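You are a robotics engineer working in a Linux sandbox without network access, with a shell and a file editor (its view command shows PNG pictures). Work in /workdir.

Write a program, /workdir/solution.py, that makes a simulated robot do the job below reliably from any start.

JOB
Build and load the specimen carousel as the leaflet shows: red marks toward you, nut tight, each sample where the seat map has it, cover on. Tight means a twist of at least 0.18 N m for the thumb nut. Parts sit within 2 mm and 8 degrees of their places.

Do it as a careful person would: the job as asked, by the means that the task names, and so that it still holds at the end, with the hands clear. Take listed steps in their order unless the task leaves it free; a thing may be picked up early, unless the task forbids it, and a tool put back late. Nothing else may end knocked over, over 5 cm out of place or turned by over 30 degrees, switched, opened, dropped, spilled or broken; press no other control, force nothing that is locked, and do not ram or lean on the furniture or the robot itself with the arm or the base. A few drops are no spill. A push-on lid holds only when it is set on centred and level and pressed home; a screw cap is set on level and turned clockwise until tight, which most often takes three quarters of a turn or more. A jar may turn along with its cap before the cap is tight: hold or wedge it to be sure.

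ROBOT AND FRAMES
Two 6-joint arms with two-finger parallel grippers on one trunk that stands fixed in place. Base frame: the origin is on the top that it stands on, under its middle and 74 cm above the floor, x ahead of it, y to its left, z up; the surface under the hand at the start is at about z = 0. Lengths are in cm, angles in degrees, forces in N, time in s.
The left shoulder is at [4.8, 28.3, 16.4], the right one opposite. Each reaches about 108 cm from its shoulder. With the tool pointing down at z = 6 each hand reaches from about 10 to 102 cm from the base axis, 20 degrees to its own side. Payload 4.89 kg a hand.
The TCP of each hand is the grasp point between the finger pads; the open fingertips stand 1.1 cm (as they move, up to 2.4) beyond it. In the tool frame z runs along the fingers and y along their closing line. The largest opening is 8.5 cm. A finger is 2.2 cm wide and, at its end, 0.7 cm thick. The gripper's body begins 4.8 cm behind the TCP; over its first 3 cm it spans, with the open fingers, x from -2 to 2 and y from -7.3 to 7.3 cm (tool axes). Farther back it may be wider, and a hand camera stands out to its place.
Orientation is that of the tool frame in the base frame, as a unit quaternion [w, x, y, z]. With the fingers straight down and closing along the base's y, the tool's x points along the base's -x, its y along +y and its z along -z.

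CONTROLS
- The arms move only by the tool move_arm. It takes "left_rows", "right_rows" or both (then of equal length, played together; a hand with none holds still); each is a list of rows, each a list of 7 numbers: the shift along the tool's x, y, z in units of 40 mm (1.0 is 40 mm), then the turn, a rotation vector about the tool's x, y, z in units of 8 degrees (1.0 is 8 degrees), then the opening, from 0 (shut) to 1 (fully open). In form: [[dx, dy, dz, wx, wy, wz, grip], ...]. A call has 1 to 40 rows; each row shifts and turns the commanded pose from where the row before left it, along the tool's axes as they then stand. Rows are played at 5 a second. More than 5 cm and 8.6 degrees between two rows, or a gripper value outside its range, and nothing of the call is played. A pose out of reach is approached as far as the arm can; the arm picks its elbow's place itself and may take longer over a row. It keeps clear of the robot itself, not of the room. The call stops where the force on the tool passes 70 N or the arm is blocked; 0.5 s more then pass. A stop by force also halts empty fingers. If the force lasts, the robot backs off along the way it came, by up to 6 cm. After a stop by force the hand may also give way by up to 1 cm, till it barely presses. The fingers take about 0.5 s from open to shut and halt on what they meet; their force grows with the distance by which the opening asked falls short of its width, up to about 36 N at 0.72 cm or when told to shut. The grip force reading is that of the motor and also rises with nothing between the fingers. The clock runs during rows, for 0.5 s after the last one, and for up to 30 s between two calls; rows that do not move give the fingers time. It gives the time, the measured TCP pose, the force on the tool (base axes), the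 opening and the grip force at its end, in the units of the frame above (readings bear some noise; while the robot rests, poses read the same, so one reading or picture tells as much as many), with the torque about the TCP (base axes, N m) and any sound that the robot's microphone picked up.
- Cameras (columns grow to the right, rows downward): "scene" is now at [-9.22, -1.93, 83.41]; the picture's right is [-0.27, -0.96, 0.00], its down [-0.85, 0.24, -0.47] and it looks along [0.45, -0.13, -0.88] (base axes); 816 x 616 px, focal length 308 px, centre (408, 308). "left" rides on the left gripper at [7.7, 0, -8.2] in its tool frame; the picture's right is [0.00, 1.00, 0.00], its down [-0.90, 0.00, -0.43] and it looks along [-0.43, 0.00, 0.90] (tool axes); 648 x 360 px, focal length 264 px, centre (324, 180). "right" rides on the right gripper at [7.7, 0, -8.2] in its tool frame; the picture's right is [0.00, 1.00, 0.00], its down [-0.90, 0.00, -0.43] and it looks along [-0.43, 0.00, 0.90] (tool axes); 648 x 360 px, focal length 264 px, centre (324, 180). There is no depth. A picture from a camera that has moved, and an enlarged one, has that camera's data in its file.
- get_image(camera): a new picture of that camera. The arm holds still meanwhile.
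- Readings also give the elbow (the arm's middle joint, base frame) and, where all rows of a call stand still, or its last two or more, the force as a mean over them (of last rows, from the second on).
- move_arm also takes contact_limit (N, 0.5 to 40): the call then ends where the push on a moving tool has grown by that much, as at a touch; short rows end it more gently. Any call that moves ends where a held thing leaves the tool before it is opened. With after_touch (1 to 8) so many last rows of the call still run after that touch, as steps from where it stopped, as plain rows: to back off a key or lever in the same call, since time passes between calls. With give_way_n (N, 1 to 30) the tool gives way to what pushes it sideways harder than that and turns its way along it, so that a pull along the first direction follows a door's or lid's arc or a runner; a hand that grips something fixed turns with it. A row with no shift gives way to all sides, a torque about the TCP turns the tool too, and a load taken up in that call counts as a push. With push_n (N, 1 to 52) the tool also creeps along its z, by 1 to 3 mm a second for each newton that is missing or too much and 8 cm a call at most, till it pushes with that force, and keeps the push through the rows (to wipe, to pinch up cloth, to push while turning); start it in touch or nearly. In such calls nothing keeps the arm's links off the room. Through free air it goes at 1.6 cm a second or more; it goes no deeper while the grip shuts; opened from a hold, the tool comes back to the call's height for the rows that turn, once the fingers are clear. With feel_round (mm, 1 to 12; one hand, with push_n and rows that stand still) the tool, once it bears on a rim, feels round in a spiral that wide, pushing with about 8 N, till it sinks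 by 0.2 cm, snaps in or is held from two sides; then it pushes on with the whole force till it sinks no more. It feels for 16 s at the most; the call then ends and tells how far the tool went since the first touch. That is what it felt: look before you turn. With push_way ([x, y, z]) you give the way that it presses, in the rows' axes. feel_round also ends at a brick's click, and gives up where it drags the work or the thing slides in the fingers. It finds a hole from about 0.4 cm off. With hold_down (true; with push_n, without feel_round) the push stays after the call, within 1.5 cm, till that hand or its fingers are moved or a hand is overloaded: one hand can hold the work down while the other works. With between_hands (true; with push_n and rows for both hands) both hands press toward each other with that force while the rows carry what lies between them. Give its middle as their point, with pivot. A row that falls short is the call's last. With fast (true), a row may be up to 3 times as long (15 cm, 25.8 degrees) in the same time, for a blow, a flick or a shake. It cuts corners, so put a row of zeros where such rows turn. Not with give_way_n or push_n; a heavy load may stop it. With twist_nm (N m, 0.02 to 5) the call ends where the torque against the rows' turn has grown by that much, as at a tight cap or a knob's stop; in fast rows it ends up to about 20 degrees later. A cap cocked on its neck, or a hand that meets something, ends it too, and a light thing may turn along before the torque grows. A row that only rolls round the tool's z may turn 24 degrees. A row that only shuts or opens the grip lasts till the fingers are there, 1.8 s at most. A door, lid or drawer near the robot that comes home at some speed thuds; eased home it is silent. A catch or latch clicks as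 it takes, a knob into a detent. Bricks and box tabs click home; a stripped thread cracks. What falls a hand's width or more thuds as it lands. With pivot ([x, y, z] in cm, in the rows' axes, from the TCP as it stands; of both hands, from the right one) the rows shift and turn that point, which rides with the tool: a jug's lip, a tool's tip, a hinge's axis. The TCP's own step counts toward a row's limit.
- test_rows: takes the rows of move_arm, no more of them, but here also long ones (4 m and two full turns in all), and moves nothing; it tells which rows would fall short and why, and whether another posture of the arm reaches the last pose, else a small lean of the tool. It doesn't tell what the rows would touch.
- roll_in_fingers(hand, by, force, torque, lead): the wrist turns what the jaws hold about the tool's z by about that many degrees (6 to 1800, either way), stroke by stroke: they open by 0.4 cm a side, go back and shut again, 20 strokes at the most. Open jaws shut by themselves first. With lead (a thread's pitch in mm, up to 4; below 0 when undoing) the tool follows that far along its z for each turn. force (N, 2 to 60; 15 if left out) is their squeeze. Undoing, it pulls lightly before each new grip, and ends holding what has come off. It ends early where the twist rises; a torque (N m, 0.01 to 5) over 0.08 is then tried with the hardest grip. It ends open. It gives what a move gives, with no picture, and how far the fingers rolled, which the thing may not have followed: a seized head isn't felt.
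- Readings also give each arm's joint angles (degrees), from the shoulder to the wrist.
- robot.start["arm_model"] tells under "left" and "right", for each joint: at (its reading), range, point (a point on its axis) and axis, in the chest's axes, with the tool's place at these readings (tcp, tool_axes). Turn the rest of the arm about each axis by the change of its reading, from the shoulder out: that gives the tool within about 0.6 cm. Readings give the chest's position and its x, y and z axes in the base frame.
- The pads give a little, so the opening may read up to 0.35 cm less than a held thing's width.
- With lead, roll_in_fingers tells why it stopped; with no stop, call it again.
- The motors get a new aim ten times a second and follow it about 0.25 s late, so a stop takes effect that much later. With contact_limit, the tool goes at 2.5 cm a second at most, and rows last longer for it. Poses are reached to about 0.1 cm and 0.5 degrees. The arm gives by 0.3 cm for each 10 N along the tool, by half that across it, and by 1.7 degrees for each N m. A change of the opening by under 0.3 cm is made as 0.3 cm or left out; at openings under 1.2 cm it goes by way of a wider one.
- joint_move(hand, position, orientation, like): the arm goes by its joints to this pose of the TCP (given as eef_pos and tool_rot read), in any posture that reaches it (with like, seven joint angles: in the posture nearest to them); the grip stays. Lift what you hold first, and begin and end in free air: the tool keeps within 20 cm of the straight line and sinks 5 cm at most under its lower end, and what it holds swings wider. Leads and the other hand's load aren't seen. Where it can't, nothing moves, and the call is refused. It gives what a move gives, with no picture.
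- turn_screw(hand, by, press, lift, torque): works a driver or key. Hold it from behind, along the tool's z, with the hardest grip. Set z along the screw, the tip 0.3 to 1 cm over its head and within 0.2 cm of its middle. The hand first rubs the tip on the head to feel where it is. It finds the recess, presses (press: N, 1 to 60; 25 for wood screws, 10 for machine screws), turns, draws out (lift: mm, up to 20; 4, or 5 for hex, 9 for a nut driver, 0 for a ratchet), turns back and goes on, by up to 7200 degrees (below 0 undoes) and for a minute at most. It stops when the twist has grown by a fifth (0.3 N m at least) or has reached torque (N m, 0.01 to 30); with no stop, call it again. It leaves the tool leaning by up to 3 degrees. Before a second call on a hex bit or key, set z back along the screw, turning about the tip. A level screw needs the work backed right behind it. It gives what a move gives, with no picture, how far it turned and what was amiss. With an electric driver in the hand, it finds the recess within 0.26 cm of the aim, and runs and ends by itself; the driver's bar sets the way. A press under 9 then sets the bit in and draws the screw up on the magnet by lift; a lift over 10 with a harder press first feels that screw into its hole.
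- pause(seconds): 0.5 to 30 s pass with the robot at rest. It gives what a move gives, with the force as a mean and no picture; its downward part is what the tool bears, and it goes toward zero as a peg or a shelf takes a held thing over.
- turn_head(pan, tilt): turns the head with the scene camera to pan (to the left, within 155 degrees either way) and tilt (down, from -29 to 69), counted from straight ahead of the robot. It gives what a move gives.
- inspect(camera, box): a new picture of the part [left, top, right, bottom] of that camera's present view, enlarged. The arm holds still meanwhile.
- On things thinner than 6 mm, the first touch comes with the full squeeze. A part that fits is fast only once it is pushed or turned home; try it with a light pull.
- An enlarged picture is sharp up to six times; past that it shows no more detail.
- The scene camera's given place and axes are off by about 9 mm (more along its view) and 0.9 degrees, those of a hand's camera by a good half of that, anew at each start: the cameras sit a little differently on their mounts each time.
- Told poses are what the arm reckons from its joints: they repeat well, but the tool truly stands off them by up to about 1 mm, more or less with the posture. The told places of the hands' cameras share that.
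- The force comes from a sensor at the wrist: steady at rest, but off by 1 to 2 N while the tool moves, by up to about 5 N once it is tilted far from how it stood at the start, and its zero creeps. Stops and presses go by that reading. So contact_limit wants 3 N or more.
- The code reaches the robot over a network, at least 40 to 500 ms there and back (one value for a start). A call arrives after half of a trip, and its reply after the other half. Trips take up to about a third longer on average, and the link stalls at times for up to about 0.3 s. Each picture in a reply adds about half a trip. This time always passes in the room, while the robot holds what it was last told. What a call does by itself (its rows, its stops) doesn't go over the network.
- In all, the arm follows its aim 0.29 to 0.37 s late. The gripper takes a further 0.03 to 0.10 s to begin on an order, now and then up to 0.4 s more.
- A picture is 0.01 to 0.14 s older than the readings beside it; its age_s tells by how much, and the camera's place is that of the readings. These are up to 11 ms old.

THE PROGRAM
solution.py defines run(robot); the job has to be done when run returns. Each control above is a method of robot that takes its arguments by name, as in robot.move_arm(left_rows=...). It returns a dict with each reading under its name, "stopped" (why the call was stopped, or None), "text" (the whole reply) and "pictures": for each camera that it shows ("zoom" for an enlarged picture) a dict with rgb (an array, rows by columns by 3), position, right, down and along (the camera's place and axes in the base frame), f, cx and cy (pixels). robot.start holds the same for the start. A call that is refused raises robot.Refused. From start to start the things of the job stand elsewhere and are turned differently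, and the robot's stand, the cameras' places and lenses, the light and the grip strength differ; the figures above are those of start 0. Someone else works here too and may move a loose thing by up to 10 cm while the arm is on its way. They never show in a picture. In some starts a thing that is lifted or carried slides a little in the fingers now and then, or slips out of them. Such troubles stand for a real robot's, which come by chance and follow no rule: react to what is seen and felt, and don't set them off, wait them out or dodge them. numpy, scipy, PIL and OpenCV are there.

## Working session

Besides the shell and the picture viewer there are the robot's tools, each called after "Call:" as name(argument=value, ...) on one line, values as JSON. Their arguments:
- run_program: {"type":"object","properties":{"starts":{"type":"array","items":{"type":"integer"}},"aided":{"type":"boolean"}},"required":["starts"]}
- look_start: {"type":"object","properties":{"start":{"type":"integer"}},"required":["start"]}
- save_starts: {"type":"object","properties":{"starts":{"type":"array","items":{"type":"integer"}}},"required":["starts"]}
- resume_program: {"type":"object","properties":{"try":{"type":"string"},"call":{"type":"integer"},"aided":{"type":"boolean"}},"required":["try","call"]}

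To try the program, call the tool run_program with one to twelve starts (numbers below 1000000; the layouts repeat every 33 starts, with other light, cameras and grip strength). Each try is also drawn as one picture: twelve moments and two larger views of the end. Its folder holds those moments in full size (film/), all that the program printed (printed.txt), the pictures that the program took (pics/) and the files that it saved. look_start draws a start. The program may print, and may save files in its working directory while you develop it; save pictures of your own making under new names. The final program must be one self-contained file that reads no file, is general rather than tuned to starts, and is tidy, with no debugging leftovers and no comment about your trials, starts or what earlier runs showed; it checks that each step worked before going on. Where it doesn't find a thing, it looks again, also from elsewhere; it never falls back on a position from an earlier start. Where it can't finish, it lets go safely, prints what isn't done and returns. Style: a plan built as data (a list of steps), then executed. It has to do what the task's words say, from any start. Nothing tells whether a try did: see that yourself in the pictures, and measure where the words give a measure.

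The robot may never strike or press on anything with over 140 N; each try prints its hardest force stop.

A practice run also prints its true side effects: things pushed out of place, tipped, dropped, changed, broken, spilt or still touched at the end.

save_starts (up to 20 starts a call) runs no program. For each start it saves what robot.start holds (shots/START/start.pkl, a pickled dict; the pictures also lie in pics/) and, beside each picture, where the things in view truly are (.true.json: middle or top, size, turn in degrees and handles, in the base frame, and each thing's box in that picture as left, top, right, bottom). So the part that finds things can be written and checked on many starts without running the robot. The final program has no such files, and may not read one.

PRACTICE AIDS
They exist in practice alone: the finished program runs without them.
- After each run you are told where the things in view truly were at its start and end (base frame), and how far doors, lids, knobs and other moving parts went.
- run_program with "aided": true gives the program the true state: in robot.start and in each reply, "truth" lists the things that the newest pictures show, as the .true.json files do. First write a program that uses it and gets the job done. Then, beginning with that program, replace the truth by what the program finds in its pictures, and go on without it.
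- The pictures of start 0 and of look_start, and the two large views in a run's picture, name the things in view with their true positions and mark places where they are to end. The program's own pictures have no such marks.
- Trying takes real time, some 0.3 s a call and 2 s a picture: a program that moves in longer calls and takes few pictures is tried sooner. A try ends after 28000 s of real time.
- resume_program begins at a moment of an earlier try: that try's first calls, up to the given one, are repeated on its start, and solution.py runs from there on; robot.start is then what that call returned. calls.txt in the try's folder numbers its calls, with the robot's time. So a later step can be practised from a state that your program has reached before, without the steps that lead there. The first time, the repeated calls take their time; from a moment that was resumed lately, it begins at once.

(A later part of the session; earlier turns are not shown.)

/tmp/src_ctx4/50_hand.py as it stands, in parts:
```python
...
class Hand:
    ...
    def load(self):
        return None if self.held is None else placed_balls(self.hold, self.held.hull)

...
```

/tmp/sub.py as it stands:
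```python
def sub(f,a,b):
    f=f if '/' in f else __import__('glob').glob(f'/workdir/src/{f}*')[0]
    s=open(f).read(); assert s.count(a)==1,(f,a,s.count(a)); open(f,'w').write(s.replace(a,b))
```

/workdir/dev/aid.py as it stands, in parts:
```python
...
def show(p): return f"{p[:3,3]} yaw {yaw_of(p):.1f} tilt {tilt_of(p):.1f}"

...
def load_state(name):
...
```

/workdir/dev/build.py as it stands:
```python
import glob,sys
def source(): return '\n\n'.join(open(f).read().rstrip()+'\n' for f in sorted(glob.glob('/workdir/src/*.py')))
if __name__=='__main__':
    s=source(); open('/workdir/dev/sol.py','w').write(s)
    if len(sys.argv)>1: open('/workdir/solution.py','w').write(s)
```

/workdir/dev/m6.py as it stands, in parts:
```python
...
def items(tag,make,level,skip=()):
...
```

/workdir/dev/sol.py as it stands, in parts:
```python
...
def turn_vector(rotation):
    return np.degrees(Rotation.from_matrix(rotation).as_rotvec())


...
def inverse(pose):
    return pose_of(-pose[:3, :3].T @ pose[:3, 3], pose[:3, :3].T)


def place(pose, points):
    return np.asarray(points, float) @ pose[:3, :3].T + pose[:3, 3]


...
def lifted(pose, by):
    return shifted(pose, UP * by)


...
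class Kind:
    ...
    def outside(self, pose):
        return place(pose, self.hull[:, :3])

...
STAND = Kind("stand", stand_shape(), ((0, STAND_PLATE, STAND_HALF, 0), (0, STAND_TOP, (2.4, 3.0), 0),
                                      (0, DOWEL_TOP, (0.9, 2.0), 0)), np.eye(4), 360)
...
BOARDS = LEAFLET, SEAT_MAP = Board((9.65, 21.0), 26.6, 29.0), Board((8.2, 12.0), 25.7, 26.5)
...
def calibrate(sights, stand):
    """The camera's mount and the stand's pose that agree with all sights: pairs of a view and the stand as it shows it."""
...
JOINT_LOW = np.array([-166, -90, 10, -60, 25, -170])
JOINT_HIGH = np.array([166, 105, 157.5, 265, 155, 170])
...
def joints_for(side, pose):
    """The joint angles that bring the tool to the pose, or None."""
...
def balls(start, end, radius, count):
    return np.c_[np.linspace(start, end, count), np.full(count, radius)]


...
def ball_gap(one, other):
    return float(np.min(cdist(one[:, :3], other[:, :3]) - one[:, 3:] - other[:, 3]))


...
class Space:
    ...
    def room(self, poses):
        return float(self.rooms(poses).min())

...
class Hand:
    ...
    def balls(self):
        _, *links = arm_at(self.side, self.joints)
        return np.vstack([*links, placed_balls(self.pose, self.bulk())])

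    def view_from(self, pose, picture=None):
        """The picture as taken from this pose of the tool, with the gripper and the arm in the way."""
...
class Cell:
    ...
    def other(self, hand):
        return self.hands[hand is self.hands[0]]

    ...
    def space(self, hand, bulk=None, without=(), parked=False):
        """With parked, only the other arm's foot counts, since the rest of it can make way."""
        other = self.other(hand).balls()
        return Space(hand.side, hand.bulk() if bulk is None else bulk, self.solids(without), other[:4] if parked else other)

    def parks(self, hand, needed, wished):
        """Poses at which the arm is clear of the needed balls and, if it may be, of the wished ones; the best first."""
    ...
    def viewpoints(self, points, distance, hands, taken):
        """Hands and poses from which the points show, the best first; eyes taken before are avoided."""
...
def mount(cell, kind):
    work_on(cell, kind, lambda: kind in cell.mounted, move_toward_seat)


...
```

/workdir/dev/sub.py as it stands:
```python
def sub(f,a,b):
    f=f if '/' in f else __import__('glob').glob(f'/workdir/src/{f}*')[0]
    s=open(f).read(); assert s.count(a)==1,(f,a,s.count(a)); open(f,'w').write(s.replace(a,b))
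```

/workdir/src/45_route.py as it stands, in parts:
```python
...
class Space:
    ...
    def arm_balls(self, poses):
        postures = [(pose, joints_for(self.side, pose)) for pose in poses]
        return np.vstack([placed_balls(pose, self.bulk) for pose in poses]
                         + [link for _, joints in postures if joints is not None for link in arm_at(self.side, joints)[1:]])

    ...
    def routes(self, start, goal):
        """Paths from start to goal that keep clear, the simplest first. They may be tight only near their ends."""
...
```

```bash
cd /workdir/runs; sed -n '/put the malachite in seat/,$p' 034_start67/log.txt | cut -c1-190 | head -60; grep -n "found" 034_start67/log.txt | head -2 | cut -c1-300
```

```text
[616] ## Done: put the malachite in seat 4
[616] MOVE sulphur left [26.4  9.5  1.9] tilt 0 pitch 0 cost 0.5 -> turret
[620] examine v076_esulphur d [ 0.09 -0.   -0.  ] r [ 0.  -0.  -1.2] ag 0.90 tilt 0 sulp:0.3 alum:4.3
[632] STOP left stopped in row 6 (left hand): the held thing left the tool; the commanded pose is now the measured one w 0.0
[632] ## Setback: the sulphur slipped out of the fingers
[633] explore ['sulphur'] [27.6  6.  15. ]
[635] found [('sulphur', [27.0, 9.5, 1.9], 0)]
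[635] MOVE sulphur left [27.   9.5  1.9] tilt 0 pitch 0 cost 0.5 -> turret
[657] examine v085_esulphur d [ 0.    0.03 -0.  ] r [-0.   0.  -0.3] ag 0.90 tilt 0 sulp:0.3 alum:4.1
[668] STOP left stopped in row 4 (left hand): the held thing left the tool; the commanded pose is now the measured one w 0.0
[668] ## Setback: the sulphur slipped out of the fingers
[669] explore ['sulphur'] [27.   9.5 14.1]
[672] found [('sulphur', [26.6, 9.2, 1.9], 0)]
[672] MOVE sulphur left [26.6  9.2  1.9] tilt 0 pitch 0 cost 0.5 -> turret
[683] examine v090_esulphur d [ 0.02 -0.03 -0.  ] r [ 0.  -0.   0.5] ag 0.88 tilt 0 sulp:0.2 alum:5.1
[700] STOP left stopped in row 17 (left hand): the held thing left the tool; the commanded pose is now the measured one w 0.0
[700] ## Setback: the sulphur slipped out of the fingers
[701] explore ['sulphur'] [29.2 -3.3 15.4]
[893] found [('sulphur', [47.9, -29.3, 1.0], 90)]
[904] examine v156_esulphur GONE beam:1.8 alum:2.1
[904] ## Setback: no way to grip the sulphur
[904] explore ['sulphur'] [ 47.9 -29.3   1. ]
[1129] found [('sulphur', [29.2, 2.9, 2.7], 0)]
[1129] MOVE sulphur right [29.2  2.9  2.7] tilt 0 pitch 0 cost 0.0 -> turret
[1134] examine v201_esulphur GONE sulp:0.9 slee:2.6
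[1134] ## Setback: the sulphur isn't where it was
[1134] explore ['sulphur'] [29.2  2.9  2.7]
[1390] found [('sulphur', [28.3, 3.1, 2.7], 0)]
[1390] MOVE sulphur right [28.3  3.1  2.7] tilt 0 pitch 0 cost 0.0 -> turret
[1398] examine v274_esulphur d [0.69 0.19 0.  ] r [ 0.  -0.  10.3] ag 0.50 tilt 0 sulp:0.8 slee:2.3
[1398] MOVE sulphur right [29.   3.3  2.7] tilt 0 pitch 0 cost 0.0 -> turret
[1403] examine v275_esulphur d [ 0.02 -0.01 -0.  ] r [-0.   0.  -0.9] ag 0.50 tilt 0 garn:0.8 fluo:0.8
[1413] ## Setback: the fingers met something on their way to the sulphur
[1415] MOVE sulphur right [29.   3.3  2.7] tilt 0 pitch 0 cost 0.0 -> turret
[1418] examine v276_esulphur GONE sulp:0.8 slee:2.4
[1418] ## Setback: the sulphur isn't where it was
[1418] explore ['sulphur'] [29.   3.3  2.7]
[1710] found [('sulphur', [28.4, 2.6, 2.6], 35)]
[1710] MOVE sulphur left [28.4  2.6  2.6] tilt 35 pitch 0 cost 0.8 -> turret
[1724] examine v345_esulphur d [ 0.89  1.   -0.09] r [ 26.9 -22.8  -8.8] ag 0.50 tilt 0 sulp:1.4 slee:2.7
[1724] MOVE sulphur left [29.   3.1  2.7] tilt 0 pitch 0 cost 0.0 -> turret
[1731] examine v346_esulphur d [ 0.22  0.13 -0.  ] r [ 0.  -0.   5.8] ag 0.54 tilt 0 sulp:0.6 slee:2.6
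[1737] ## Setback: the fingers met something on their way to the sulphur
[1740] MOVE sulphur left [29.2  3.2  2.7] tilt 0 pitch 0 cost 0.0 -> turret
[1743] examine v347_esulphur d [-0.08 -0.04  0.  ] r [ 0. -0. -1.] ag 0.55 tilt 0 sulp:0.6 slee:1.7
[1751] ## Setback: the fingers met something on their way to the sulphur
[1754] MOVE sulphur left [29.1  3.2  2.7] tilt 0 pitch 0 cost 0.0 -> turret
[1757] examine v348_esulphur d [ 0.11 -0.01 -0.  ] r [ 0.   0.  10.2] ag 0.55 tilt 0 sulp:0.6 slee:1.6
[1757] MOVE sulphur right [29.2  3.2  2.7] tilt 0 pitch 0 cost 0.0 -> turret
[1770] examine v349_esulphur d [0.63 0.32 0.06] r [  5.9 -24.3  -7.2] ag 0.57 tilt 25 sulp:0.4 slee:3.1
[1770] MOVE sulphur right [29.4  3.3  2.7] tilt 25 pitch 0 cost 0.0 -> turret
[1775] examine v350_esulphur GONE sulp:1.4 carn:4.0
[1775] ## Setback: the sulphur isn't where it was
[1775] explore ['sulphur'] [29.4  3.3  2.7]
[2012] found [('sulphur', [28.6, 3.1, 2.7], 0)]
[2012] MOVE sulphur right [28.6  3.1  2.7] tilt 0 pitch 0 cost 0.0 -> turret
[2028] examine v422_esulphur d [ 0.7   0.32 -0.  ] r [-0.  -0.   9.6] ag 0.55 tilt 0 sulp:0.5 slee:2.4
[2028] MOVE sulphur right [29.3  3.4  2.7] tilt 0 pitch 0 cost 0.0 -> turret
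[2036] examine v423_esulphur GONE sulp:1.5 slee:2.9
[2036] ## Setback: the sulphur isn't where it was
3:[114] found []
84:[635] found [('sulphur', [27.0, 9.5, 1.9], 0)]
```

View /workdir/runs/034_start67/film.png

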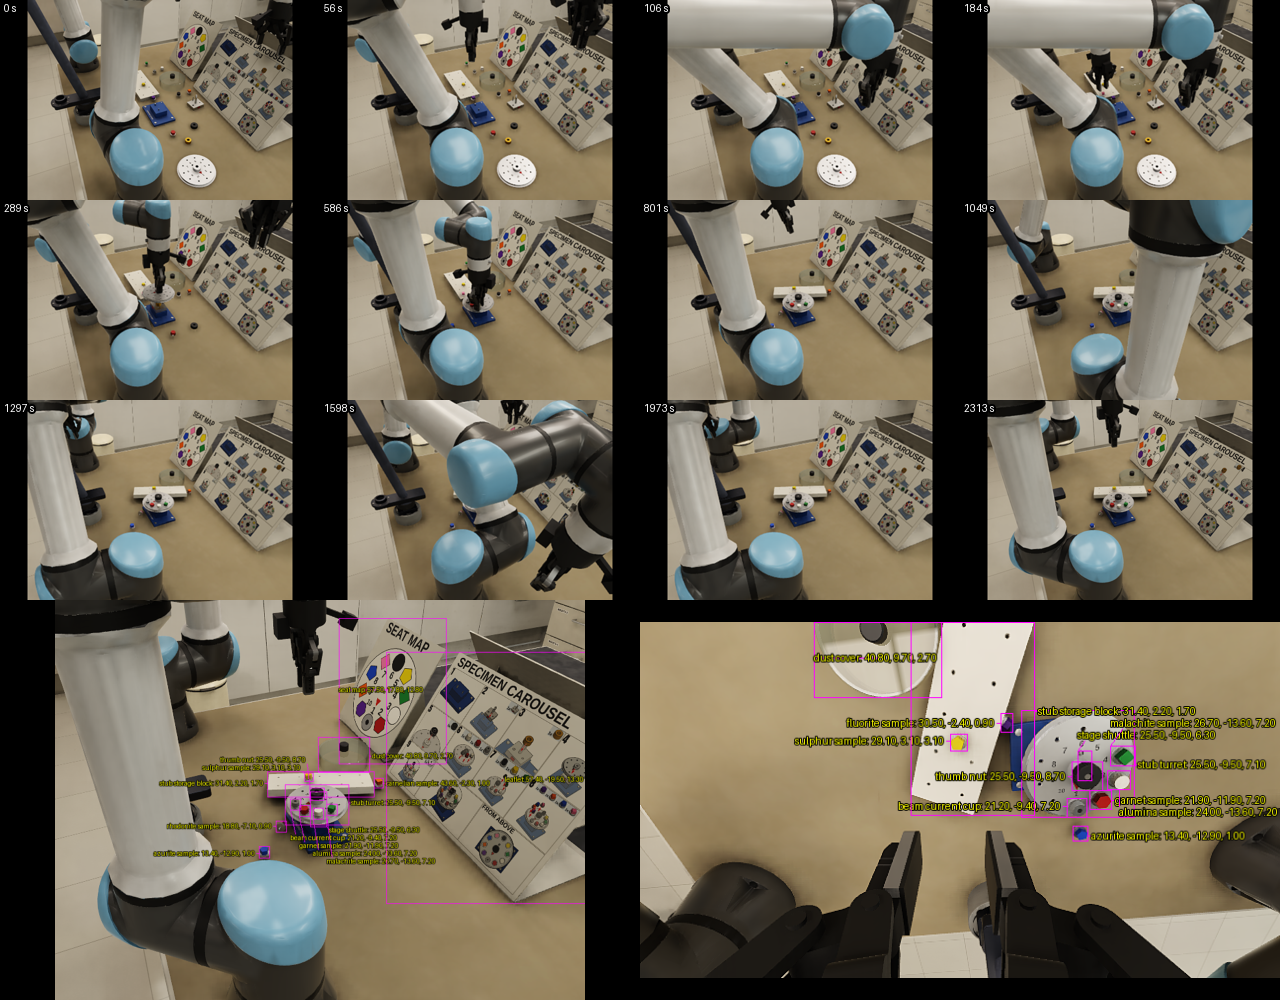

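```bash
cd /workdir/runs/034_start67; head -c 600 calls.txt; echo; awk '{print}' calls.txt | grep -n -E " 6(2[0-9]|3[0-3])\.[0-9]* s" | cut -c1-260 | head -20; grep -n "rack" log.txt | cut -c1-150 | head
```

```text
1 1.6 s move_arm
2 2.9 s move_arm
3 3.1 s test_rows
4 6.5 s move_arm
5 6.7 s test_rows
6 10.1 s move_arm
7 10.2 s get_image
8 10.3 s get_image
9 10.8 s inspect
10 11.0 s inspect
11 13.6 s test_rows
12 16.8 s move_arm
13 16.9 s inspect
14 17.7 s test_rows
15 23.4 s move_arm
16 23.5 s inspect
17 24.3 s test_rows
18 27.7 s move_arm
19 27.8 s inspect
20 28.2 s get_image
21 29.0 s test_rows
22 31.9 s move_arm
23 32.1 s test_rows
24 35.9 s move_arm
25 36.0 s inspect
26 36.8 s test_rows
27 42.6 s move_arm
28 42.7 s inspect
29 43.5 s test_rows
30 46.9 s move_arm
31 47.0 s inspect
32 47.5 s get_image
3
272:272 620.0 s move_arm
273:273 620.1 s inspect
274:274 623.9 s move_arm
275:275 626.6 s move_arm
276:276 627.8 s move_arm
277:277 629.3 s move_arm
278:278 629.8 s test_rows
279:279 631.6 s move_arm
280:280 632.8 s move_arm
281:281 633.5 s test_rows
2:[47] explore ['rack', 'shuttle', 'sleeve'] [25.4 -9.5  0. ]
5:[114] MOVE rhodonite left [16.9 -7.5  1. ] tilt 0 pitch 0 cost 0.0 -> rack
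8:[170] measure v038_mrack d [ 0.12  0.03 -0.07] r [ 0.   0.  -0.1] ag 0.86
11:[180] MOVE fluorite left [27.1 -0.4  1. ] tilt 0 pitch 0 cost 0.0 -> rack
14:[198] measure v042_mrack d [ 0.1  -0.   -0.06] r [ 0. -0. -0.] ag 0.88
```

```bash
cd /workdir/runs/034_start33; sed -n '1,6p' log.txt | cut -c1-200; sed -n '/screw the thumb nut tight/,$p' log.txt | cut -c1-170 | head -32;  tail -22 log.txt | cut -c1-170
```

```text
[39] ## Setback: no camera can be brought to look there
[96] ## Done: find the stand
[96] explore ['rack', 'shuttle', 'sleeve'] [25.4 -4.5  0. ]
[389] found []
[389] ## Done: find the parts
[389] MOVE alumina left [16.5 -4.2  1. ] tilt 0 pitch 0 cost 0.0 -> rack
[749] ## Done: screw the thumb nut tight
[749] MOVE beam current cup right [19.1 31.   1. ] tilt 0 pitch 0 cost 0.0 -> turret
[774] examine v078_ebeamcurrent GONE alum:2.3 grap:2.3
[774] ## Setback: the beam current cup isn't where it was
[774] explore ['beam current cup'] [19.1 31.   1. ]
[784] found [('beam current cup', [19.5, 30.8, 2.7], 0)]
[784] MOVE beam current cup right [19.5 30.8  2.7] tilt 0 pitch 0 cost 0.0 -> turret
[796] examine v082_ebeamcurrent GONE beam:1.9 grap:3.0
[796] ## Setback: the beam current cup isn't where it was
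[796] explore ['beam current cup'] [19.5 30.8  2.7]
[803] found [('beam current cup', [18.7, 31.4, 1.0], 0)]
[803] MOVE beam current cup right [18.7 31.4  1. ] tilt 0 pitch 0 cost 0.0 -> turret
[818] examine v088_ebeamcurrent GONE beam:1.6 grap:2.6
[818] ## Setback: the beam current cup isn't where it was
[818] explore ['beam current cup'] [18.7 31.4  1. ]
[824] found [('beam current cup', [18.7, 31.2, 1.0], 0)]
[824] MOVE beam current cup right [18.7 31.2  1. ] tilt 0 pitch 0 cost 0.0 -> turret
[838] examine v093_ebeamcurrent GONE beam:2.3 grap:2.3
[838] ## Setback: the beam current cup isn't where it was
[838] explore ['beam current cup'] [18.7 31.2  1. ]
[846] found [('beam current cup', [18.9, 31.1, 1.0], 0)]
[846] MOVE beam current cup right [18.9 31.1  1. ] tilt 0 pitch 0 cost 0.0 -> turret
[855] examine v096_ebeamcurrent GONE beam:2.3 grap:2.5
[855] ## Setback: the beam current cup isn't where it was
[855] explore ['beam current cup'] [18.9 31.1  1. ]
[864] found [('beam current cup', [19.1, 30.9, 1.0], 0)]
[864] MOVE beam current cup right [19.1 30.9  1. ] tilt 0 pitch 0 cost 0.0 -> turret
[877] examine v100_ebeamcurrent GONE mala:1.3 rhod:1.3
[877] ## Setback: the beam current cup isn't where it was
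[877] explore ['beam current cup'] [19.1 30.9  1. ]
[885] found [('beam current cup', [19.0, 30.9, 1.0], 0)]
[885] MOVE beam current cup right [19.  30.9  1. ] tilt 0 pitch 0 cost 0.0 -> turret
[925] MOVE beam current cup right [18.2 30.4  1. ] tilt 0 pitch 0 cost 0.0 -> turret
[941] examine v114_ebeamcurrent d [ 0.22  0.   -0.  ] r [-0.  0. -0.] ag 0.43 tilt 0 mala:1.1 rhod:1.1
[961] hold v115_hbeamcurrent tool-frame d [0. 0. 0.] r [0. 0. 0.] ag 0.32 w 1.92
[961] ## Setback: the beam current cup doesn't show in the fingers
[968] lower -0.01 xy [-0.    0.04] F [0.5 0.8 0.8]
[971] MOVE beam current cup right [ 30.4 -21.9   1. ] tilt 0 pitch 0 cost 0.0 -> turret
[978] examine v116_ebeamcurrent GONE alum:1.8 rhod:2.4
[978] ## Setback: the beam current cup isn't where it was
[978] explore ['beam current cup'] [ 30.4 -21.9   1. ]
[996] found [('beam current cup', [30.7, -21.6, 1.0], 0)]
[996] MOVE beam current cup right [ 30.7 -21.6   1. ] tilt 0 pitch 0 cost 0.0 -> turret
[1008] examine v123_ebeamcurrent GONE alum:2.0 rhod:2.5
[1008] ## Setback: the beam current cup isn't where it was
[1008] explore ['beam current cup'] [ 30.7 -21.6   1. ]
[1027] found [('beam current cup', [30.8, -22.0, 1.0], 0)]
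[1027] MOVE beam current cup right [ 30.8 -22.    1. ] tilt 0 pitch 0 cost 0.0 -> turret
[1036] examine v129_ebeamcurrent d [0.26 0.16 0.  ] r [ 0.  0. -0.] ag 0.46 tilt 0 mala:1.1 rhod:1.1
[1053] hold v130_hbeamcurrent tool-frame d [-0.83 -0.25  0.01] r [23.9  2.4 -0. ] ag 0.55 w 1.88
[1053] measure v131_mturret NONE
[1053] ## Setback: the turret doesn't show where it should
[1062] lower -0.10 xy [-0.01  0.07] F [0.4 1.  0.9]
[1067] ## Not done: put the beam current cup in seat 1; put the garnet in seat 2; put the alumina in seat 3; put the malachite in seat 4; put the sulphur in seat 5; put t
```

```bash
cd /workdir/dev; export OMP_NUM_THREADS=1 OPENBLAS_NUM_THREADS=1; sed -n 213,245p ../src/30_view.py; python3 - <<'E'
from aid import *
import glob
for f in sorted(glob.glob('/workdir/runs/034_start33/st_*.pkl'))[:1]+['/workdir/runs/034_start33/st_39.pkl']:
    c=load_state(f)
    for h in c.hands: print(f[-10:],h.side,h.mount[:3,3],turn_vector(h.mount[:3,:3]),h.cast,h.lens['f'])
    print({KNAME[k]:show(p) for k,p in c.where.items() if k in (STAND,*BOARDS)})
E
cat vs.py | head -30; python3 vs.py 034_start33 400 1 3 78 114 115 129 130 131
```

```text
def spot_stand(view, guess):
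    """The stand's pose as this one view shows it, whatever the camera's error."""
    along = unit(guess[:3, 3] - view.eye)
    for reach, depths, yaws in ((2.5, (-1, 0, 1), (-3, 0, 3)), (0.6, np.arange(-1.5, 1.6, 0.5), (-1.5, 0, 1.5))):
        poses = [shifted(guess @ upright((0, 0, 0), yaw), along * depth) for depth in depths for yaw in yaws]
        guess = search(view, STAND.shape, poses, reach, 0.1)
    return fit(view, STAND.shape, guess, 0.3, (1, 1, 1), (1, 1, 3), 0.03)


def calibrate(sights, stand):
    """The camera's mount and the stand's pose that agree with all sights: pairs of a view and the stand as it shows it."""
    marks = []
    for view, seen in sights:
        points = view.visible_edges(STAND.shape, seen)[0][::4]
        marks.append((view, place(inverse(seen), points), place(inverse(view.pose), points)))

    def unpack(x):
        return pose_of(x[:3], turn(x[3:6])), stand @ upright([*x[6:8], 0], x[8])

    def misses(x):
        mount, pose = unpack(x)
        parts = [x / 20]
        for view, points, seen in marks:
            local = place(inverse(view.pose @ mount) @ pose, points)
            parts.append(np.ravel(local[:, :2] * seen[:, 2:] / local[:, 2:] - seen[:, :2]))
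        return np.concatenate(parts)

    return unpack(least_squares(misses, np.zeros(9)).x)
t_1008.pkl right [-0.018  0.032 -0.037] [ 0.099  0.054 -0.223] [0.945 0.99  1.069] 264.4
t_1008.pkl left [-0.22   0.652  1.56 ] [ 0.141  0.296 -0.14 ] [0.946 0.996 1.062] 264.4
{'stand': '[25.438 -4.489  0.   ] yaw 0.0 tilt 0.0', 'leaflet': '[ 57.946 -14.472   0.   ] yaw 0.0 tilt 0.0', 'seat map': '[57.921 24.528  0.   ] yaw -4.0 tilt 0.0'}
/st_39.pkl right [0.27  0.099 1.542] [0.359 0.386 0.366] [0.953 0.991 1.058] 264.4
/st_39.pkl left [0. 0. 0.] [0. 0. 0.] [1. 1. 1.] 264.4
{'stand': '[25.461 -4.55   0.   ] yaw -0.2 tilt 0.0', 'leaflet': '[ 58.087 -14.78    0.   ] yaw 0.0 tilt 0.0', 'seat map': '[58.07 25.72  0.  ] yaw -4.0 tilt 0.0'}
"""vs.py RUN size zoom cols [-n] prefixes...: crops round the thing, with overlay unless -n"""
from dbg import *
K={k.name:k for k in [STAND,RACK,*PARTS]}
run,size,zoom,cols=sys.argv[1],int(sys.argv[2]),float(sys.argv[3]),int(sys.argv[4]); A=sys.argv[5:]; plain='-n' in A; ims=[]
for a in A:
    if a[0]=='-': continue
    for f in sorted(glob.glob(f'/workdir/runs/{run}/v{int(a):03d}_*.pkl' if a.isdigit() else f'/workdir/runs/{run}/v*_{a}*.pkl')):
        v=loadv(f); e=v.extra; k=K[e['kind']]; p=e['guess'] if e['pose'] is None or gap(e['pose'][:3,3],e['guess'][:3,3])>3 else e['pose']
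        ims.append(label(overlay(v,[] if plain else [(k.shape,p)],(k.middle(p),size,size),zoom),os.path.basename(f)[:-4]))
mont(ims,cols)
```

```bash
cd /workdir/dev; export OMP_NUM_THREADS=1 OPENBLAS_NUM_THREADS=1; python3 - <<'E'
from sub import sub
sub('30','local = place(inverse(view.pose @ mount) @ pose, points)','local = place(inverse(view.told @ mount) @ pose, points)')
E
python3 build.py; sed -n 20,45p ../runs/034_start33/calls.txt | tr '\n' ';'; cat ../src/45_route.py; python3 - <<'E'
from aid import *
c=load_state('/workdir/runs/034_start33/st_39.pkl')
for h in c.hands: print(h.side,show(h.pose),h.joints)
h=c.hands[1]
marks=STAND.outside(c.where[STAND])
eye=h.view_from(h.pose).eye
for taken in ([],[eye]):
  vp=c.viewpoints(marks,21,[h],taken); print(len(vp))
  for hh,p in vp[:10]:
    sp=c.space(h,parked=True); path=next(sp.routes(h.pose,p),None)
    print(show(p),joints_for('left',p).round(0),path is not None, None if path is None else (round(ball_gap(c.other(h).balls(),sp.arm_balls([h.pose,*path])),1),len(c.parks(c.other(h),sp.arm_balls([h.pose,p]),sp.arm_balls([h.pose,*path])))))
E
```

```text
20 32.9 s test_rows;21 38.8 s move_arm;22 39.1 s inspect;23 39.8 s get_image;24 44.4 s move_arm;25 46.6 s move_arm;26 47.9 s move_arm;27 48.3 s test_rows;28 52.6 s move_arm;29 52.9 s test_rows;30 54.2 s move_arm;31 54.5 s get_image;32 54.9 s get_image;33 55.6 s inspect;34 56.1 s inspect;35 59.2 s test_rows;36 62.7 s move_arm;37 63.0 s inspect;38 64.1 s test_rows;39 70.0 s move_arm;40 70.2 s inspect;41 71.3 s test_rows;42 74.8 s move_arm;43 75.1 s inspect;44 75.8 s get_image;45 76.7 s test_rows;# ---------------------------------------------------------------- routes
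# A path is a list of tool poses, one row apart.

CRUISING_LEVELS = (6, 8.5, 11, 14, 19, 25, 31, 39, 47)
UPPER_ARM_MARGINS = [0.7] * 3 + [-0.6] * 5 + [0.7] * 5    # its tube is slimmer than its ends


def paced(leg, shift=4.4, swing=7.8):
    """The poses along leg(0..1), a row apart and gentle at both ends."""
    marks = np.linspace(0, 1, 17)
    fine = [leg(mark) for mark in marks]
    effort = np.cumsum([0] + [
        max(np.linalg.norm(b[:3, 3] - a[:3, 3]) / shift, np.linalg.norm(turn_vector(a[:3, :3].T @ b[:3, :3])) / swing)
        for a, b in zip(fine, fine[1:])])
    if effort[-1] < 1e-3:
        return []
    shares = np.ones(math.ceil(effort[-1]) + 1)
    shares[[0, -1]] = 0.5
    return [leg(mark) for mark in np.interp(np.cumsum(shares) / shares.sum() * effort[-1], effort, marks)]


def straight(start, end, shift=4.4, swing=7.8):
    way, turning = end[:3, 3] - start[:3, 3], turn_vector(end[:3, :3] @ start[:3, :3].T)
    return paced(lambda t: pose_of(start[:3, 3] + t * way, turn(turning, t) @ start[:3, :3]), shift, swing)


def sweep(side, start, end):
    """The path along which every joint turns evenly, or None."""
    first, last = joints_for(side, start), joints_for(side, end)
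    if first is None or last is None:
        return None
    return paced(lambda t: arm_at(side, first + t * (last - first))[0])


class Space:
    """What one arm has to keep clear of: solids, the other arm and itself. The bulk is what it bears, as balls."""

    def __init__(self, side, bulk, solids, other):
        self.side, self.bulk, self.solids, self.other = side, bulk, solids, other

    def arm_balls(self, poses):
        postures = [(pose, joints_for(self.side, pose)) for pose in poses]
        return np.vstack([placed_balls(pose, self.bulk) for pose in poses]
                         + [link for _, joints in postures if joints is not None for link in arm_at(self.side, joints)[1:]])

    def rooms(self, poses):
        """The smallest gap that each pose leaves; the links need more of it than the hand."""
        spheres, least = [], np.full(len(poses), -np.inf)
        for index, pose in enumerate(poses):
            joints = joints_for(self.side, pose)
            if joints is not None:
                _, upper, fore, wrist = arm_at(self.side, joints)
                hand = placed_balls(pose, self.bulk)
                spheres.append(np.vstack([hand, grown(upper[8:], UPPER_ARM_MARGINS), grown(np.vstack([fore, wrist]), 0.7)]))
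                hand = grown(hand, np.where(hand[:, 3] > 0, 0, -1.7))
                least[index] = min(ball_gap(upper, np.vstack([wrist[4:], hand])) - 2.2, ball_gap(fore, hand) - 2.2,
                                   ball_gap(self.other, np.vstack([upper, fore, wrist, hand])) - 2.5)
        if spheres:
            reached = np.isfinite(least)
            gaps = solid_gaps(self.solids, np.vstack(spheres)).reshape(len(spheres), -1)
            least[reached] = np.minimum(least[reached], gaps.min(1))
        return least

    def room(self, poses):
        return float(self.rooms(poses).min())

    def routes(self, start, goal):
        """Paths from start to goal that keep clear, the simplest first. They may be tight only near their ends."""
        ends = [(start[:3, 3], self.room([start]) - 0.15), (goal[:3, 3], max(0.0, self.room([goal])) - 0.15)]

        def clear(path):
            return path is not None and all(
                room >= min(1.5, *(least + 0.25 * gap(pose[:3, 3], point) for point, least in ends))
                for pose, room in zip(path, self.rooms(path)))

        outs, ins = self.exits(start, clear), self.exits(goal, clear)
        for stops in self.detours(outs, ins, clear) if outs and ins else ():
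            legs = [sweep(self.side, a, b) for a, b in zip(stops, stops[1:])]
            yield sum([straight(start, stops[0]), *legs, straight(stops[-1], goal)], [])

    def exits(self, pose, clear):
        """Poses at the cruising levels that are in straight reach: upward if possible, else aslant."""
        rises = np.maximum(0, np.subtract(CRUISING_LEVELS, lowest_of(pose, self.bulk)))
        for way in (UP, -pose[:3, 2], *(UP + 0.6 * bearing(angle) for angle in range(0, 360, 45))):
            found = list(takewhile(lambda end: clear(straight(pose, end)),
                                   (shifted(pose, way * rise / way[2]) for rise in rises)))
            if found:
                return found
        return []

    def detours(self, outs, ins, clear):
        """Stops that are clear sweeps apart: first on one level, then by way of random postures."""
        for first, last in zip_longest(outs, ins):
            stops = outs[-1] if first is None else first, ins[-1] if last is None else last
            if clear(sweep(self.side, *stops)):
                yield stops
        dice, trees = np.random.default_rng(1), [[[pose] for pose in outs], [[pose] for pose in ins]]
        first, last = (joints_for(self.side, poses[0]) for poses in (outs, ins))
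        for _ in range(200 if first is not None and last is not None else 0):
            via = first + dice.uniform() * (last - first) + dice.normal(0, [25, 0, 0, 0, 0, 40])
            via[1:3] = dice.uniform(-35, 40), dice.uniform(35, 120)
            via[3:5] = via[1] + via[2], 90
            pose, linked = arm_at(self.side, via)[0], []
            for tree in trees if clear([pose]) and lowest_of(pose, self.bulk) > 12 else ():
                branch = min(tree, key=lambda stops: dice.uniform(1, 2) * np.linalg.norm(stops[-1] - pose))
                if clear(sweep(self.side, branch[-1], pose)):
                    tree.append(branch + [pose])
                    linked.append(tree[-1])
            if len(linked) == 2:
                yield linked[0] + linked[1][-2::-1]
right [28.4  -3.41 12.98] yaw 30.2 tilt 161.8 [  40.5    8.   111.7  101.8   86.7 -170.3]
left [50.1  22.03 50.01] yaw 90.0 tilt 172.0 [ 12.3   2.6  64.3  65.4  97.8 -77.6]
34
[24.895 -5.496 13.183] yaw 60.0 tilt 180.0 [ 53.   8. 114. 122.  90. -67.] True (-7.5, 28)
[25.444 -5.652 13.183] yaw 90.0 tilt 180.0 [ 53.   9. 113. 122.  90. -37.] True (-7.8, 28)
[24.359 -4.533 13.183] yaw -0.0 tilt 180.0 [  53.    7.  116.  123.   90. -127.] True (-7.7, 28)
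[25.997 -5.513 13.183] yaw 120.0 tilt 180.0 [ 52.   9. 113. 122.  90.  -8.] True (-8.0, 28)
[26.727 -2.323 12.952] yaw 60.0 tilt 162.0 [ 40.   2. 125. 130.  72. -80.] True (-6.3, 28)
[27.671 -3.254 12.952] yaw 30.0 tilt 162.0 [  40.    8.  116.  117.   73. -111.] True (-8.0, 28)
[26.563 -4.567 13.183] yaw 180.0 tilt 180.0 [ 51.   8. 114. 123.  90.  51.] True (-7.6, 28)
[28.023 -4.533 12.952] yaw -0.0 tilt 162.0 [  44.   13.  107.  107.   78. -138.] True (-7.8, 28)
[23.117 -8.576 12.271] yaw 60.0 tilt 162.0 [ 64.  18. 102. 110. 105. -55.] True (-7.0, 28)
[25.444 -1.988 12.952] yaw 90.0 tilt 162.0 [ 43.  -1. 131. 142.  77. -46.] True (-5.8, 28)
34
[26.563 -4.567 13.183] yaw 180.0 tilt 180.0 [ 51.   8. 114. 123.  90.  51.] True (-7.6, 28)
[23.117 -8.576 12.271] yaw 60.0 tilt 162.0 [ 64.  18. 102. 110. 105. -55.] True (-7.0, 28)
[25.444 -9.208 12.271] yaw 90.0 tilt 162.0 [ 59.  22.  95. 102.  99. -30.] True (-7.6, 28)
[27.775 -8.593 12.271] yaw 120.0 tilt 162.0 [54. 23. 94. 98. 92. -6.] True (-7.7, 26)
[27.688 -5.817 12.952] yaw -30.0 tilt 162.0 [  48.   18.  100.  100.   84. -163.] True (-7.8, 27)
[20.802 -4.533 12.271] yaw -0.0 tilt 162.0 [  65.    7.  123.  137.  106. -117.] True (-7.7, 28)
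[26.026 -3.604 13.183] yaw -120.0 tilt 180.0 [ 51.   7. 116. 123.  90. 111.] True (-7.4, 28)
[30.119 -4.567 12.271] yaw 180.0 tilt 162.0 [ 42.  15. 105. 107.  78.  41.] True (-6.3, 28)
[24.165 -2.34  12.952] yaw 120.0 tilt 162.0 [ 50.  -1. 132. 149.  87. -10.] True (-7.2, 28)
[25.478 -3.448 13.183] yaw -90.0 tilt 180.0 [ 51.   6. 117. 123.  90. 141.] True (-7.3, 28)
```

```bash
cd /workdir/dev; export OMP_NUM_THREADS=1 OPENBLAS_NUM_THREADS=1; python3 - <<'E'
from aid import *
c=load_state('/workdir/runs/034_start33/st_39.pkl')
h=c.hands[1]; o=c.hands[0]
marks=STAND.outside(c.where[STAND])
hh,p=c.viewpoints(marks,21,[h],[])[0]
sp=c.space(h,parked=True); path=next(sp.routes(h.pose,p),None)
parks=c.parks(o,sp.arm_balls([h.pose,p]),sp.arm_balls([h.pose,*path]))
so=c.space(o); print('room at start',so.room([o.pose]))
for dz in (0,1,2,4,6,8,12,16,20): print(dz,round(so.room([lifted(o.pose,dz)]),2),joints_for('right',lifted(o.pose,dz)))
for pk in parks[:12]:
    t=time.time(); r=next(so.routes(o.pose,pk),None); print(show(pk),joints_for('right',pk).round(0),round(so.room([pk]),1),r is not None,round(time.time()-t,2))
E
```

```text
room at start -inf
0 -inf None
1 -inf None
2 -inf None
4 -inf None
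6 -inf None
8 -inf None
12 -inf None
16 -inf None
20 -inf None
[ 41.878 -34.72   38.944] yaw 170.0 tilt 180.0 [-10. -20. 100.  80.  90.  -0.] 4.5 False 0.03
[ 41.593 -50.564  38.944] yaw 145.0 tilt 180.0 [-35. -20. 100.  80.  90.  -0.] 4.5 False 0.03
[ 27.545 -22.354  68.486] yaw -165.0 tilt 180.0 [15. -5. 35. 30. 90.  0.] 4.5 False 0.02
[ 41.878 -34.72   38.944] yaw 80.0 tilt 180.0 [-10. -20. 100.  80.  90.  90.] 4.5 False 0.03
[ 33.829 -33.3    68.486] yaw 170.0 tilt 180.0 [-10.  -5.  35.  30.  90.  -0.] 4.5 False 0.02
[ 41.593 -50.564  38.944] yaw 55.0 tilt 180.0 [-35. -20. 100.  80.  90.  90.] 4.5 False 0.03
[ 27.545 -22.354  68.486] yaw 105.0 tilt 180.0 [15. -5. 35. 30. 90. 90.] 4.5 False 0.02
[ 30.244 -69.431  38.944] yaw 110.0 tilt 180.0 [-70. -20. 100.  80.  90.  -0.] 3.9 False 0.03
[ 35.44  -20.239  38.944] yaw -165.0 tilt 180.0 [ 15. -20. 100.  80.  90.   0.] 4.5 False 0.03
[ 34.899 -45.877  68.486] yaw 145.0 tilt 180.0 [-35.  -5.  35.  30.  90.  -0.] 4.5 False 0.02
[ 33.829 -33.3    68.486] yaw 80.0 tilt 180.0 [-10.  -5.  35.  30.  90.  90.] 4.5 False 0.02
[ 30.244 -69.431  38.944] yaw 20.0 tilt 180.0 [-70. -20. 100.  80.  90.  90.] 3.6 False 0.03
```

```bash
cd /workdir; sed -n 1,95p src/40_arm.py
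```

```text
# ---------------------------------------------------------------- the arms and the room round them
# The left arm is the mirror image of the right one. Joints: pan, lift, elbow and three of the wrist.

SHOULDER = np.array([6.0, -42.0, 16.4])
UPPER_ARM, FOREARM, WRIST_OFFSET, WRIST_LINK, HAND_LENGTH = 42.5, 39.2, 13.4, 10.0, 24.2
JOINT_LOW = np.array([-166, -90, 10, -60, 25, -170])
JOINT_HIGH = np.array([166, 105, 157.5, 265, 155, 170])
MIRROR = {"right": np.eye(4), "left": np.diag([1.0, -1.0, 1.0, 1.0])}
FULL_OPENING = 8.5
GRIPPER_BODY = np.array([[0, 0, -10, 4.1], [0, 0, -14, 4.3], [8, 0, -9.6, 2.4], [5, 0, -11.5, 2.3], [-4.3, 0, -10, 2.6],
                         *([0, y, -7, 2.2] for y in (-5.1, -2, 2, 5.1))])


def tool_down(yaw, pitch=0.0):
    """Fingers down, the camera on the side opposite yaw; pitch swings the fingers toward yaw."""
    return turn(UP, yaw) @ turn([0, 1, 0], 180 - pitch)


def finger_length(opening):
    """How far the fingertips stand beyond the TCP."""
    return float(np.interp(opening, [1.3, 2.1, 3.0, 4.2, 6.0, 8.5], [2.45, 2.43, 2.36, 2.24, 1.88, 1.12]))


def joints_for(side, pose):
    """The joint angles that bring the tool to the pose, or None."""
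    pose = MIRROR[side] @ pose @ MIRROR[side]
    along = pose[:3, 2]
    wrist = pose[:3, 3] - HAND_LENGTH * along - SHOULDER
    radius = math.hypot(*wrist[:2])
    if radius < WRIST_OFFSET + 1:
        return None
    pan = wrap(heading(wrist) - math.degrees(math.asin(WRIST_OFFSET / radius)))
    out, across = bearing(pan), bearing(pan + 90)
    link = unit(np.cross(along, across))
    far, high = (wrist - WRIST_LINK * link) @ out, (wrist - WRIST_LINK * link)[2]
    bend = (far ** 2 + high ** 2 - UPPER_ARM ** 2 - FOREARM ** 2) / (2 * UPPER_ARM * FOREARM)
    if abs(bend) > 1:
        return None
    elbow = math.acos(bend)
    lift = math.atan2(far, high) - math.atan2(FOREARM * math.sin(elbow), UPPER_ARM + FOREARM * bend)
    nod = wrap(math.degrees(lift + elbow - math.atan2(link @ out, link[2]))) + 90
    swivel = math.acos(np.clip(along @ across, -1, 1))
    roll = math.atan2(-pose[:3, 0] @ np.cross(along, link), -pose[:3, 0] @ link)
    joints = np.array([pan, math.degrees(lift), math.degrees(elbow), nod, math.degrees(swivel), math.degrees(roll)])
    return joints if np.all((joints >= JOINT_LOW) & (joints <= JOINT_HIGH)) else None


def balls(start, end, radius, count):
    return np.c_[np.linspace(start, end, count), np.full(count, radius)]


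def arm_at(side, joints):
    """The tool's pose, and balls (x, y, z, radius) that fill the upper arm, the forearm and the wrist."""
    out, across = bearing(joints[0]), bearing(joints[0] + 90)
    lift, bend, nod, swivel, roll = np.radians(joints[1:])

    def leaning(angle):
        return math.sin(angle) * out + math.cos(angle) * UP

    elbow = SHOULDER + UPPER_ARM * leaning(lift)
    wrist = elbow + FOREARM * leaning(lift + bend)
    link = leaning(lift + bend - nod + math.pi / 2)
    knuckle = wrist + WRIST_OFFSET * across + WRIST_LINK * link
    along = math.cos(swivel) * across + math.sin(swivel) * np.cross(across, link)
    front = -math.cos(roll) * link - math.sin(roll) * np.cross(along, link)
    pose = pose_of(knuckle + HAND_LENGTH * along, np.c_[front, np.cross(along, front), along])
    upper = np.vstack([balls(SHOULDER - 14 * UP, SHOULDER, 7.0, 4), balls(SHOULDER, SHOULDER + 15 * across, 6.4, 4),
                       balls(SHOULDER + 13.8 * across, elbow + 13.8 * across, 5.2, 10),
                       balls(elbow + 15 * across, elbow, 6.2, 3)])
    fore = balls(elbow + 0.7 * across, wrist + 0.7 * across, 4.3, 11)
    inner = wrist + WRIST_OFFSET * across
    outer = np.vstack([balls(wrist - 2 * across, inner, 4.3, 4), balls(inner - 2 * link, knuckle, 4.3, 4),
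                       balls(knuckle - 2 * along, knuckle + 10 * along, 4.3, 4)])
    mirror = MIRROR[side]
    return mirror @ pose @ mirror, upper @ mirror, fore @ mirror, outer @ mirror


@cache
def finger_balls(opening):
    """Balls that fill both fingers, in the tool's frame."""
    tip, half = finger_length(opening), opening / 2
    finger = [[x, half + out, tip, 0] for x in (-1.1, 1.1) for out in (0, 0.68)]
    finger += [[x, half + 0.35, tip - 0.37, 0.37] for x in (-0.75, -0.25, 0.25, 0.75)]
    finger += [[x, half + 0.66, tip - z, 0.7] for x in (-0.42, 0.42) for z in (1.3, 2.2, 3.1)]
    finger += [[0, half + 1.5, tip - 4.8, 1.5], [0, 3.6 + 0.5 * half, -4.6, 1.8]]
    return np.vstack([finger, finger @ MIRROR["left"]])


def hand_balls(opening):
    return np.vstack([finger_balls(opening), GRIPPER_BODY])


def placed_balls(pose, local):
    return np.c_[place(pose, local[:, :3]), local[:, 3]]
```

```bash
cd /workdir; python3 - <<'E'
import pickle
s=pickle.load(open('shots/0/start.pkl','rb'))
for j in s['arm_model']['right']['joints'] if 'joints' in s['arm_model']['right'] else s['arm_model']['right']: print(j)
E
grep -n "JOINT_LOW\|JOINT_HIGH\|joints_for(" src/*.py | cut -c1-190
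```

```text
at
range
point
axis
slides
tcp
tool_axes
src/40_arm.py:6:JOINT_LOW = np.array([-166, -90, 10, -60, 25, -170])
src/40_arm.py:7:JOINT_HIGH = np.array([166, 105, 157.5, 265, 155, 170])
src/40_arm.py:24:def joints_for(side, pose):
src/40_arm.py:45:    return joints if np.all((joints >= JOINT_LOW) & (joints <= JOINT_HIGH)) else None
src/45_route.py:29:    first, last = joints_for(side, start), joints_for(side, end)
src/45_route.py:42:        postures = [(pose, joints_for(self.side, pose)) for pose in poses]
src/45_route.py:50:            joints = joints_for(self.side, pose)
src/45_route.py:98:        first, last = (joints_for(self.side, poses[0]) for poses in (outs, ins))
src/50_hand.py:91:        joints = self.joints if pose is self.pose else joints_for(self.side, pose)
src/55_cell.py:100:                effort = np.abs(joints_for(hand.side, pose) - hand.joints) @ [1, 1, 1, 0, 0, 0.5]
src/80_moves.py:98:        joints = joints_for(space.side, stages[0][index])
src/80_moves.py:99:        slack = np.minimum(joints - JOINT_LOW, JOINT_HIGH - joints)
src/80_moves.py:129:            found += [(total + joint_travel(hand.joints, joints_for(hand.side, tool)) / 600, hand, grip)
src/80_moves.py:151:        joints = joints_for(hand.side, tools[index])
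src/80_moves.py:179:        start = joints_for(hand.side, cell.where[kind] @ grip.tool)
```

```bash
cd /workdir; python3 - <<'E'
import pickle
s=pickle.load(open('shots/0/start.pkl','rb'))
m=s['arm_model']['right']; print(m['at'],m['range'])
E
```

```text
[14.93, 5.44, 0.0, 83.38, 88.83, 89.99, 14.95] [[-170.0, 170.0], [-95.0, 112.0], [0.0, 0.0], [2.0, 164.0], [-66.0, 273.0], [-170.0, 170.0], [-175.0, 175.0]]
```

```bash
cd /workdir/dev; export OMP_NUM_THREADS=1 OPENBLAS_NUM_THREADS=1; python3 - <<'E'
from sub import sub
sub('40','''    return joints if np.all((joints >= JOINT_LOW) & (joints <= JOINT_HIGH)) else None
''','''    return joints if slack_of(joints).min() > -JOINT_RESERVE else None


def slack_of(joints):
    return np.minimum(joints - JOINT_LOW, JOINT_HIGH - joints)
''')
sub('40','''MIRROR = {''','''JOINT_RESERVE = 6    # no move is planned beyond those angles, but the joints themselves go farther
MIRROR = {''')
sub('45','''                                   ball_gap(self.other, np.vstack([upper, fore, wrist, hand])) - 2.5)''','''                                   ball_gap(self.other, np.vstack([upper, fore, wrist, hand])) - 2.5,
                                   np.inf if slack_of(joints).min() > 0 else 0.0)''')
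sub('80','''        joints = joints_for(space.side, stages[0][index])
        slack = np.minimum(joints - JOINT_LOW, JOINT_HIGH - joints)
''','''        slack = slack_of(joints_for(space.side, stages[0][index]))
''')
E
python3 build.py; python3 - <<'E'
from aid import *
c=load_state('/workdir/runs/034_start33/st_39.pkl')
h=c.hands[1]; o=c.hands[0]
marks=STAND.outside(c.where[STAND])
hh,p=c.viewpoints(marks,21,[h],[])[0]
sp=c.space(h,parked=True); path=next(sp.routes(h.pose,p),None)
parks=c.parks(o,sp.arm_balls([h.pose,p]),sp.arm_balls([h.pose,*path]))
so=c.space(o); print('room at start',so.room([o.pose]))
for pk in parks[:4]:
    t=time.time(); r=next(so.routes(o.pose,pk),None); print(show(pk),joints_for('right',pk).round(0),round(so.room([pk]),1),r is not None,round(time.time()-t,2))
E
python3 odd.py 034_start86 034_start41 034_start46 034_start38 034_start42 034_start45
```

```text
room at start 0.0
[ 41.878 -34.72   38.944] yaw 170.0 tilt 180.0 [-10. -20. 100.  80.  90.  -0.] 4.5 True 0.09
[ 41.593 -50.564  38.944] yaw 145.0 tilt 180.0 [-35. -20. 100.  80.  90.  -0.] 4.5 True 0.09
[ 27.545 -22.354  68.486] yaw -165.0 tilt 180.0 [15. -5. 35. 30. 90.  0.] 4.5 True 0.08
[ 41.878 -34.72   38.944] yaw 80.0 tilt 180.0 [-10. -20. 100.  80.  90.  90.] 4.5 True 0.1
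== 034_start86
[308] found [('garnet', [4.4, 8.3, 0.9], 43), ('alumina', [32.1, -19.6, 0.9], 41)]
[375] lower 0.82 xy [ 0.02 -0.01] F [ 0.5 0.5 -2.4]
[670] lower 0.28 xy [-0.06 -0. ] F [-1.2 -1.3 -0.3]
[677] lower 0.42 xy [-0.01 0. ] F [-1.4 -1.9 0. ]
[685] lower 0.39 xy [ 0.03 -0.01] F [-0.4 -0.9 0. ]
[687] ## Setback: the garnet doesn't go in
[708] ## Setback: the fingers shut to 1.4 cm on the garnet
[848] lower 0.32 xy [-0.01 0.01] F [ 0.3 -0.7 -0.2]
[999] measure v117_malumina d [-0.04 0.03 -0.15] r [ 0.6 -0.1 0. ] ag 0.67
[999] measure v120_mgraphite d [-0.02 -0.06 -0.15] r [ 0.2 2.6 -0. ] ag 0.75
[1006] examine v125_ecover d [ 0.17 0.06 -0. ] r [0. 0. 0.] ag 0.48 tilt 0 
== 034_start41
[330] ## Setback: not to be found: malachite
[335] found [('malachite', [31.9, 31.0, 1.0], 0)]
[394] STOP right stopped in row 7 (right hand): the held thing left the tool; the commanded pose is now the measured one w 0.0
[394] ## Setback: the shuttle slipped out of the fingers
[398] found [('shuttle', [8.2, -12.2, 2.8], 0)]
[442] STOP right stopped in row 4 (right hand): the held thing left the tool; the commanded pose is now the measured one w 0.0
[442] ## Setback: the sleeve slipped out of the fingers
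[445] found [('sleeve', [37.8, -20.6, 0.6], 0)]
[529] lower 0.60 xy [-0.01 -0.07] F [ 0.5 0.3 -3. ]
[878] lower 0.31 xy [-0.04 -0.02] F [-0.4 0.3 0.3]
[992] ## Setback: the carnelian sits badly in the fingers
[1007] examine v130_ecarnelian GONE beam:3.7 alum:4.1
[1007] ## Setback: the carnelian isn't where it was
[1014] found [('carnelian', [14.8, 8.2, 1.0], 105)]
[1107] measure v146_mmalachite d [-0.15 -0.01 0.01] r [-0. -0.1 -2.2] ag 0.77
[1130] lower 0.39 xy [0.03 0.03] F [0.1 0.2 2.7]
== 034_start46
[250] hold v043_hsleeve d [-0. -0.05 0.33] r [-0.6 -0.2 -0. ] ag 0.96 w 2.07
[603] lower 0.39 xy [ 0.03 -0.03] F [-0.2 0.8 -0.2]
[622] examine v067_emalachite GONE mala:3.7 rhod:3.7
[622] ## Setback: the malachite isn't where it was
[627] found [('malachite', [80.2, -31.6, 1.1], 112)]
[704] examine v075_emalachite d [-0.12 0.07 -0.21] r [-7. -3.2 -0.1] ag 0.54 tilt 104 mala:1.2 beam:3.1
[810] lower 0.28 xy [-0. 0.01] F [-0.2 0.1 1.3]
[940] lower 0.44 xy [ 0.03 -0.03] F [ 0.8 0.2 -1. ]
== 034_start38
[250] lower 0.71 xy [ 0.04 -0.03] F [ 0.4 -0.4 -1.5]
== 034_start42
[125] found [('beam current cup', [22.9, 4.6, 1.0], 180)]
[681] measure v068_mmalachite d [0.05 0.23 0.01] r [0. 0.2 0.5] ag 0.93
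[849] measure v094_mcarnelian d [ 0.08 0.05 -0.15] r [ 1.7 -0.9 0. ] ag 0.77
[880] measure v100_mbeamcurrent d [ 0.01 0.17 -0.04] r [ 0.5 -1.7 -0. ] ag 0.77
[880] measure v102_malumina d [-0.15 0.06 0.01] r [-0.1 -0.1 0. ] ag 0.70
[880] measure v103_mmalachite d [-0.15 -0.04 -0.1 ] r [ 1.9 0.5 -4.7] ag 0.78
[880] measure v105_mgraphite d [ 0. -0.18 -0.02] r [-0.9 0.8 -0. ] ag 0.74
[880] measure v106_mrhodonite d [ 0.12 -0.15 0.02] r [ 0.1 -0. -2.6] ag 0.80
[880] measure v107_mazurite d [ 0.17 -0.03 0.01] r [-0.8 0.2 -1.2] ag 0.80
[880] measure v108_mcarnelian d [0.17 0.05 0.02] r [ 0.5 0.5 -2.5] ag 0.81
[887] examine v110_ecover d [ 0.07 0.06 -0. ] r [-0. -0. -0.] ag 0.44 tilt 0 
== 034_start45
[574] lower 0.51 xy [-0.05 0.03] F [ 0.4 0.9 -0.6]
[606] lower 0.42 xy [-0.01 -0. ] F [-0.4 0.2 0.1]
[726] hold v077_hrhodonite d [-0.03 0.03 0.15] r [ 1.5 -0.5 14.1] ag 0.91 w 1.88
```

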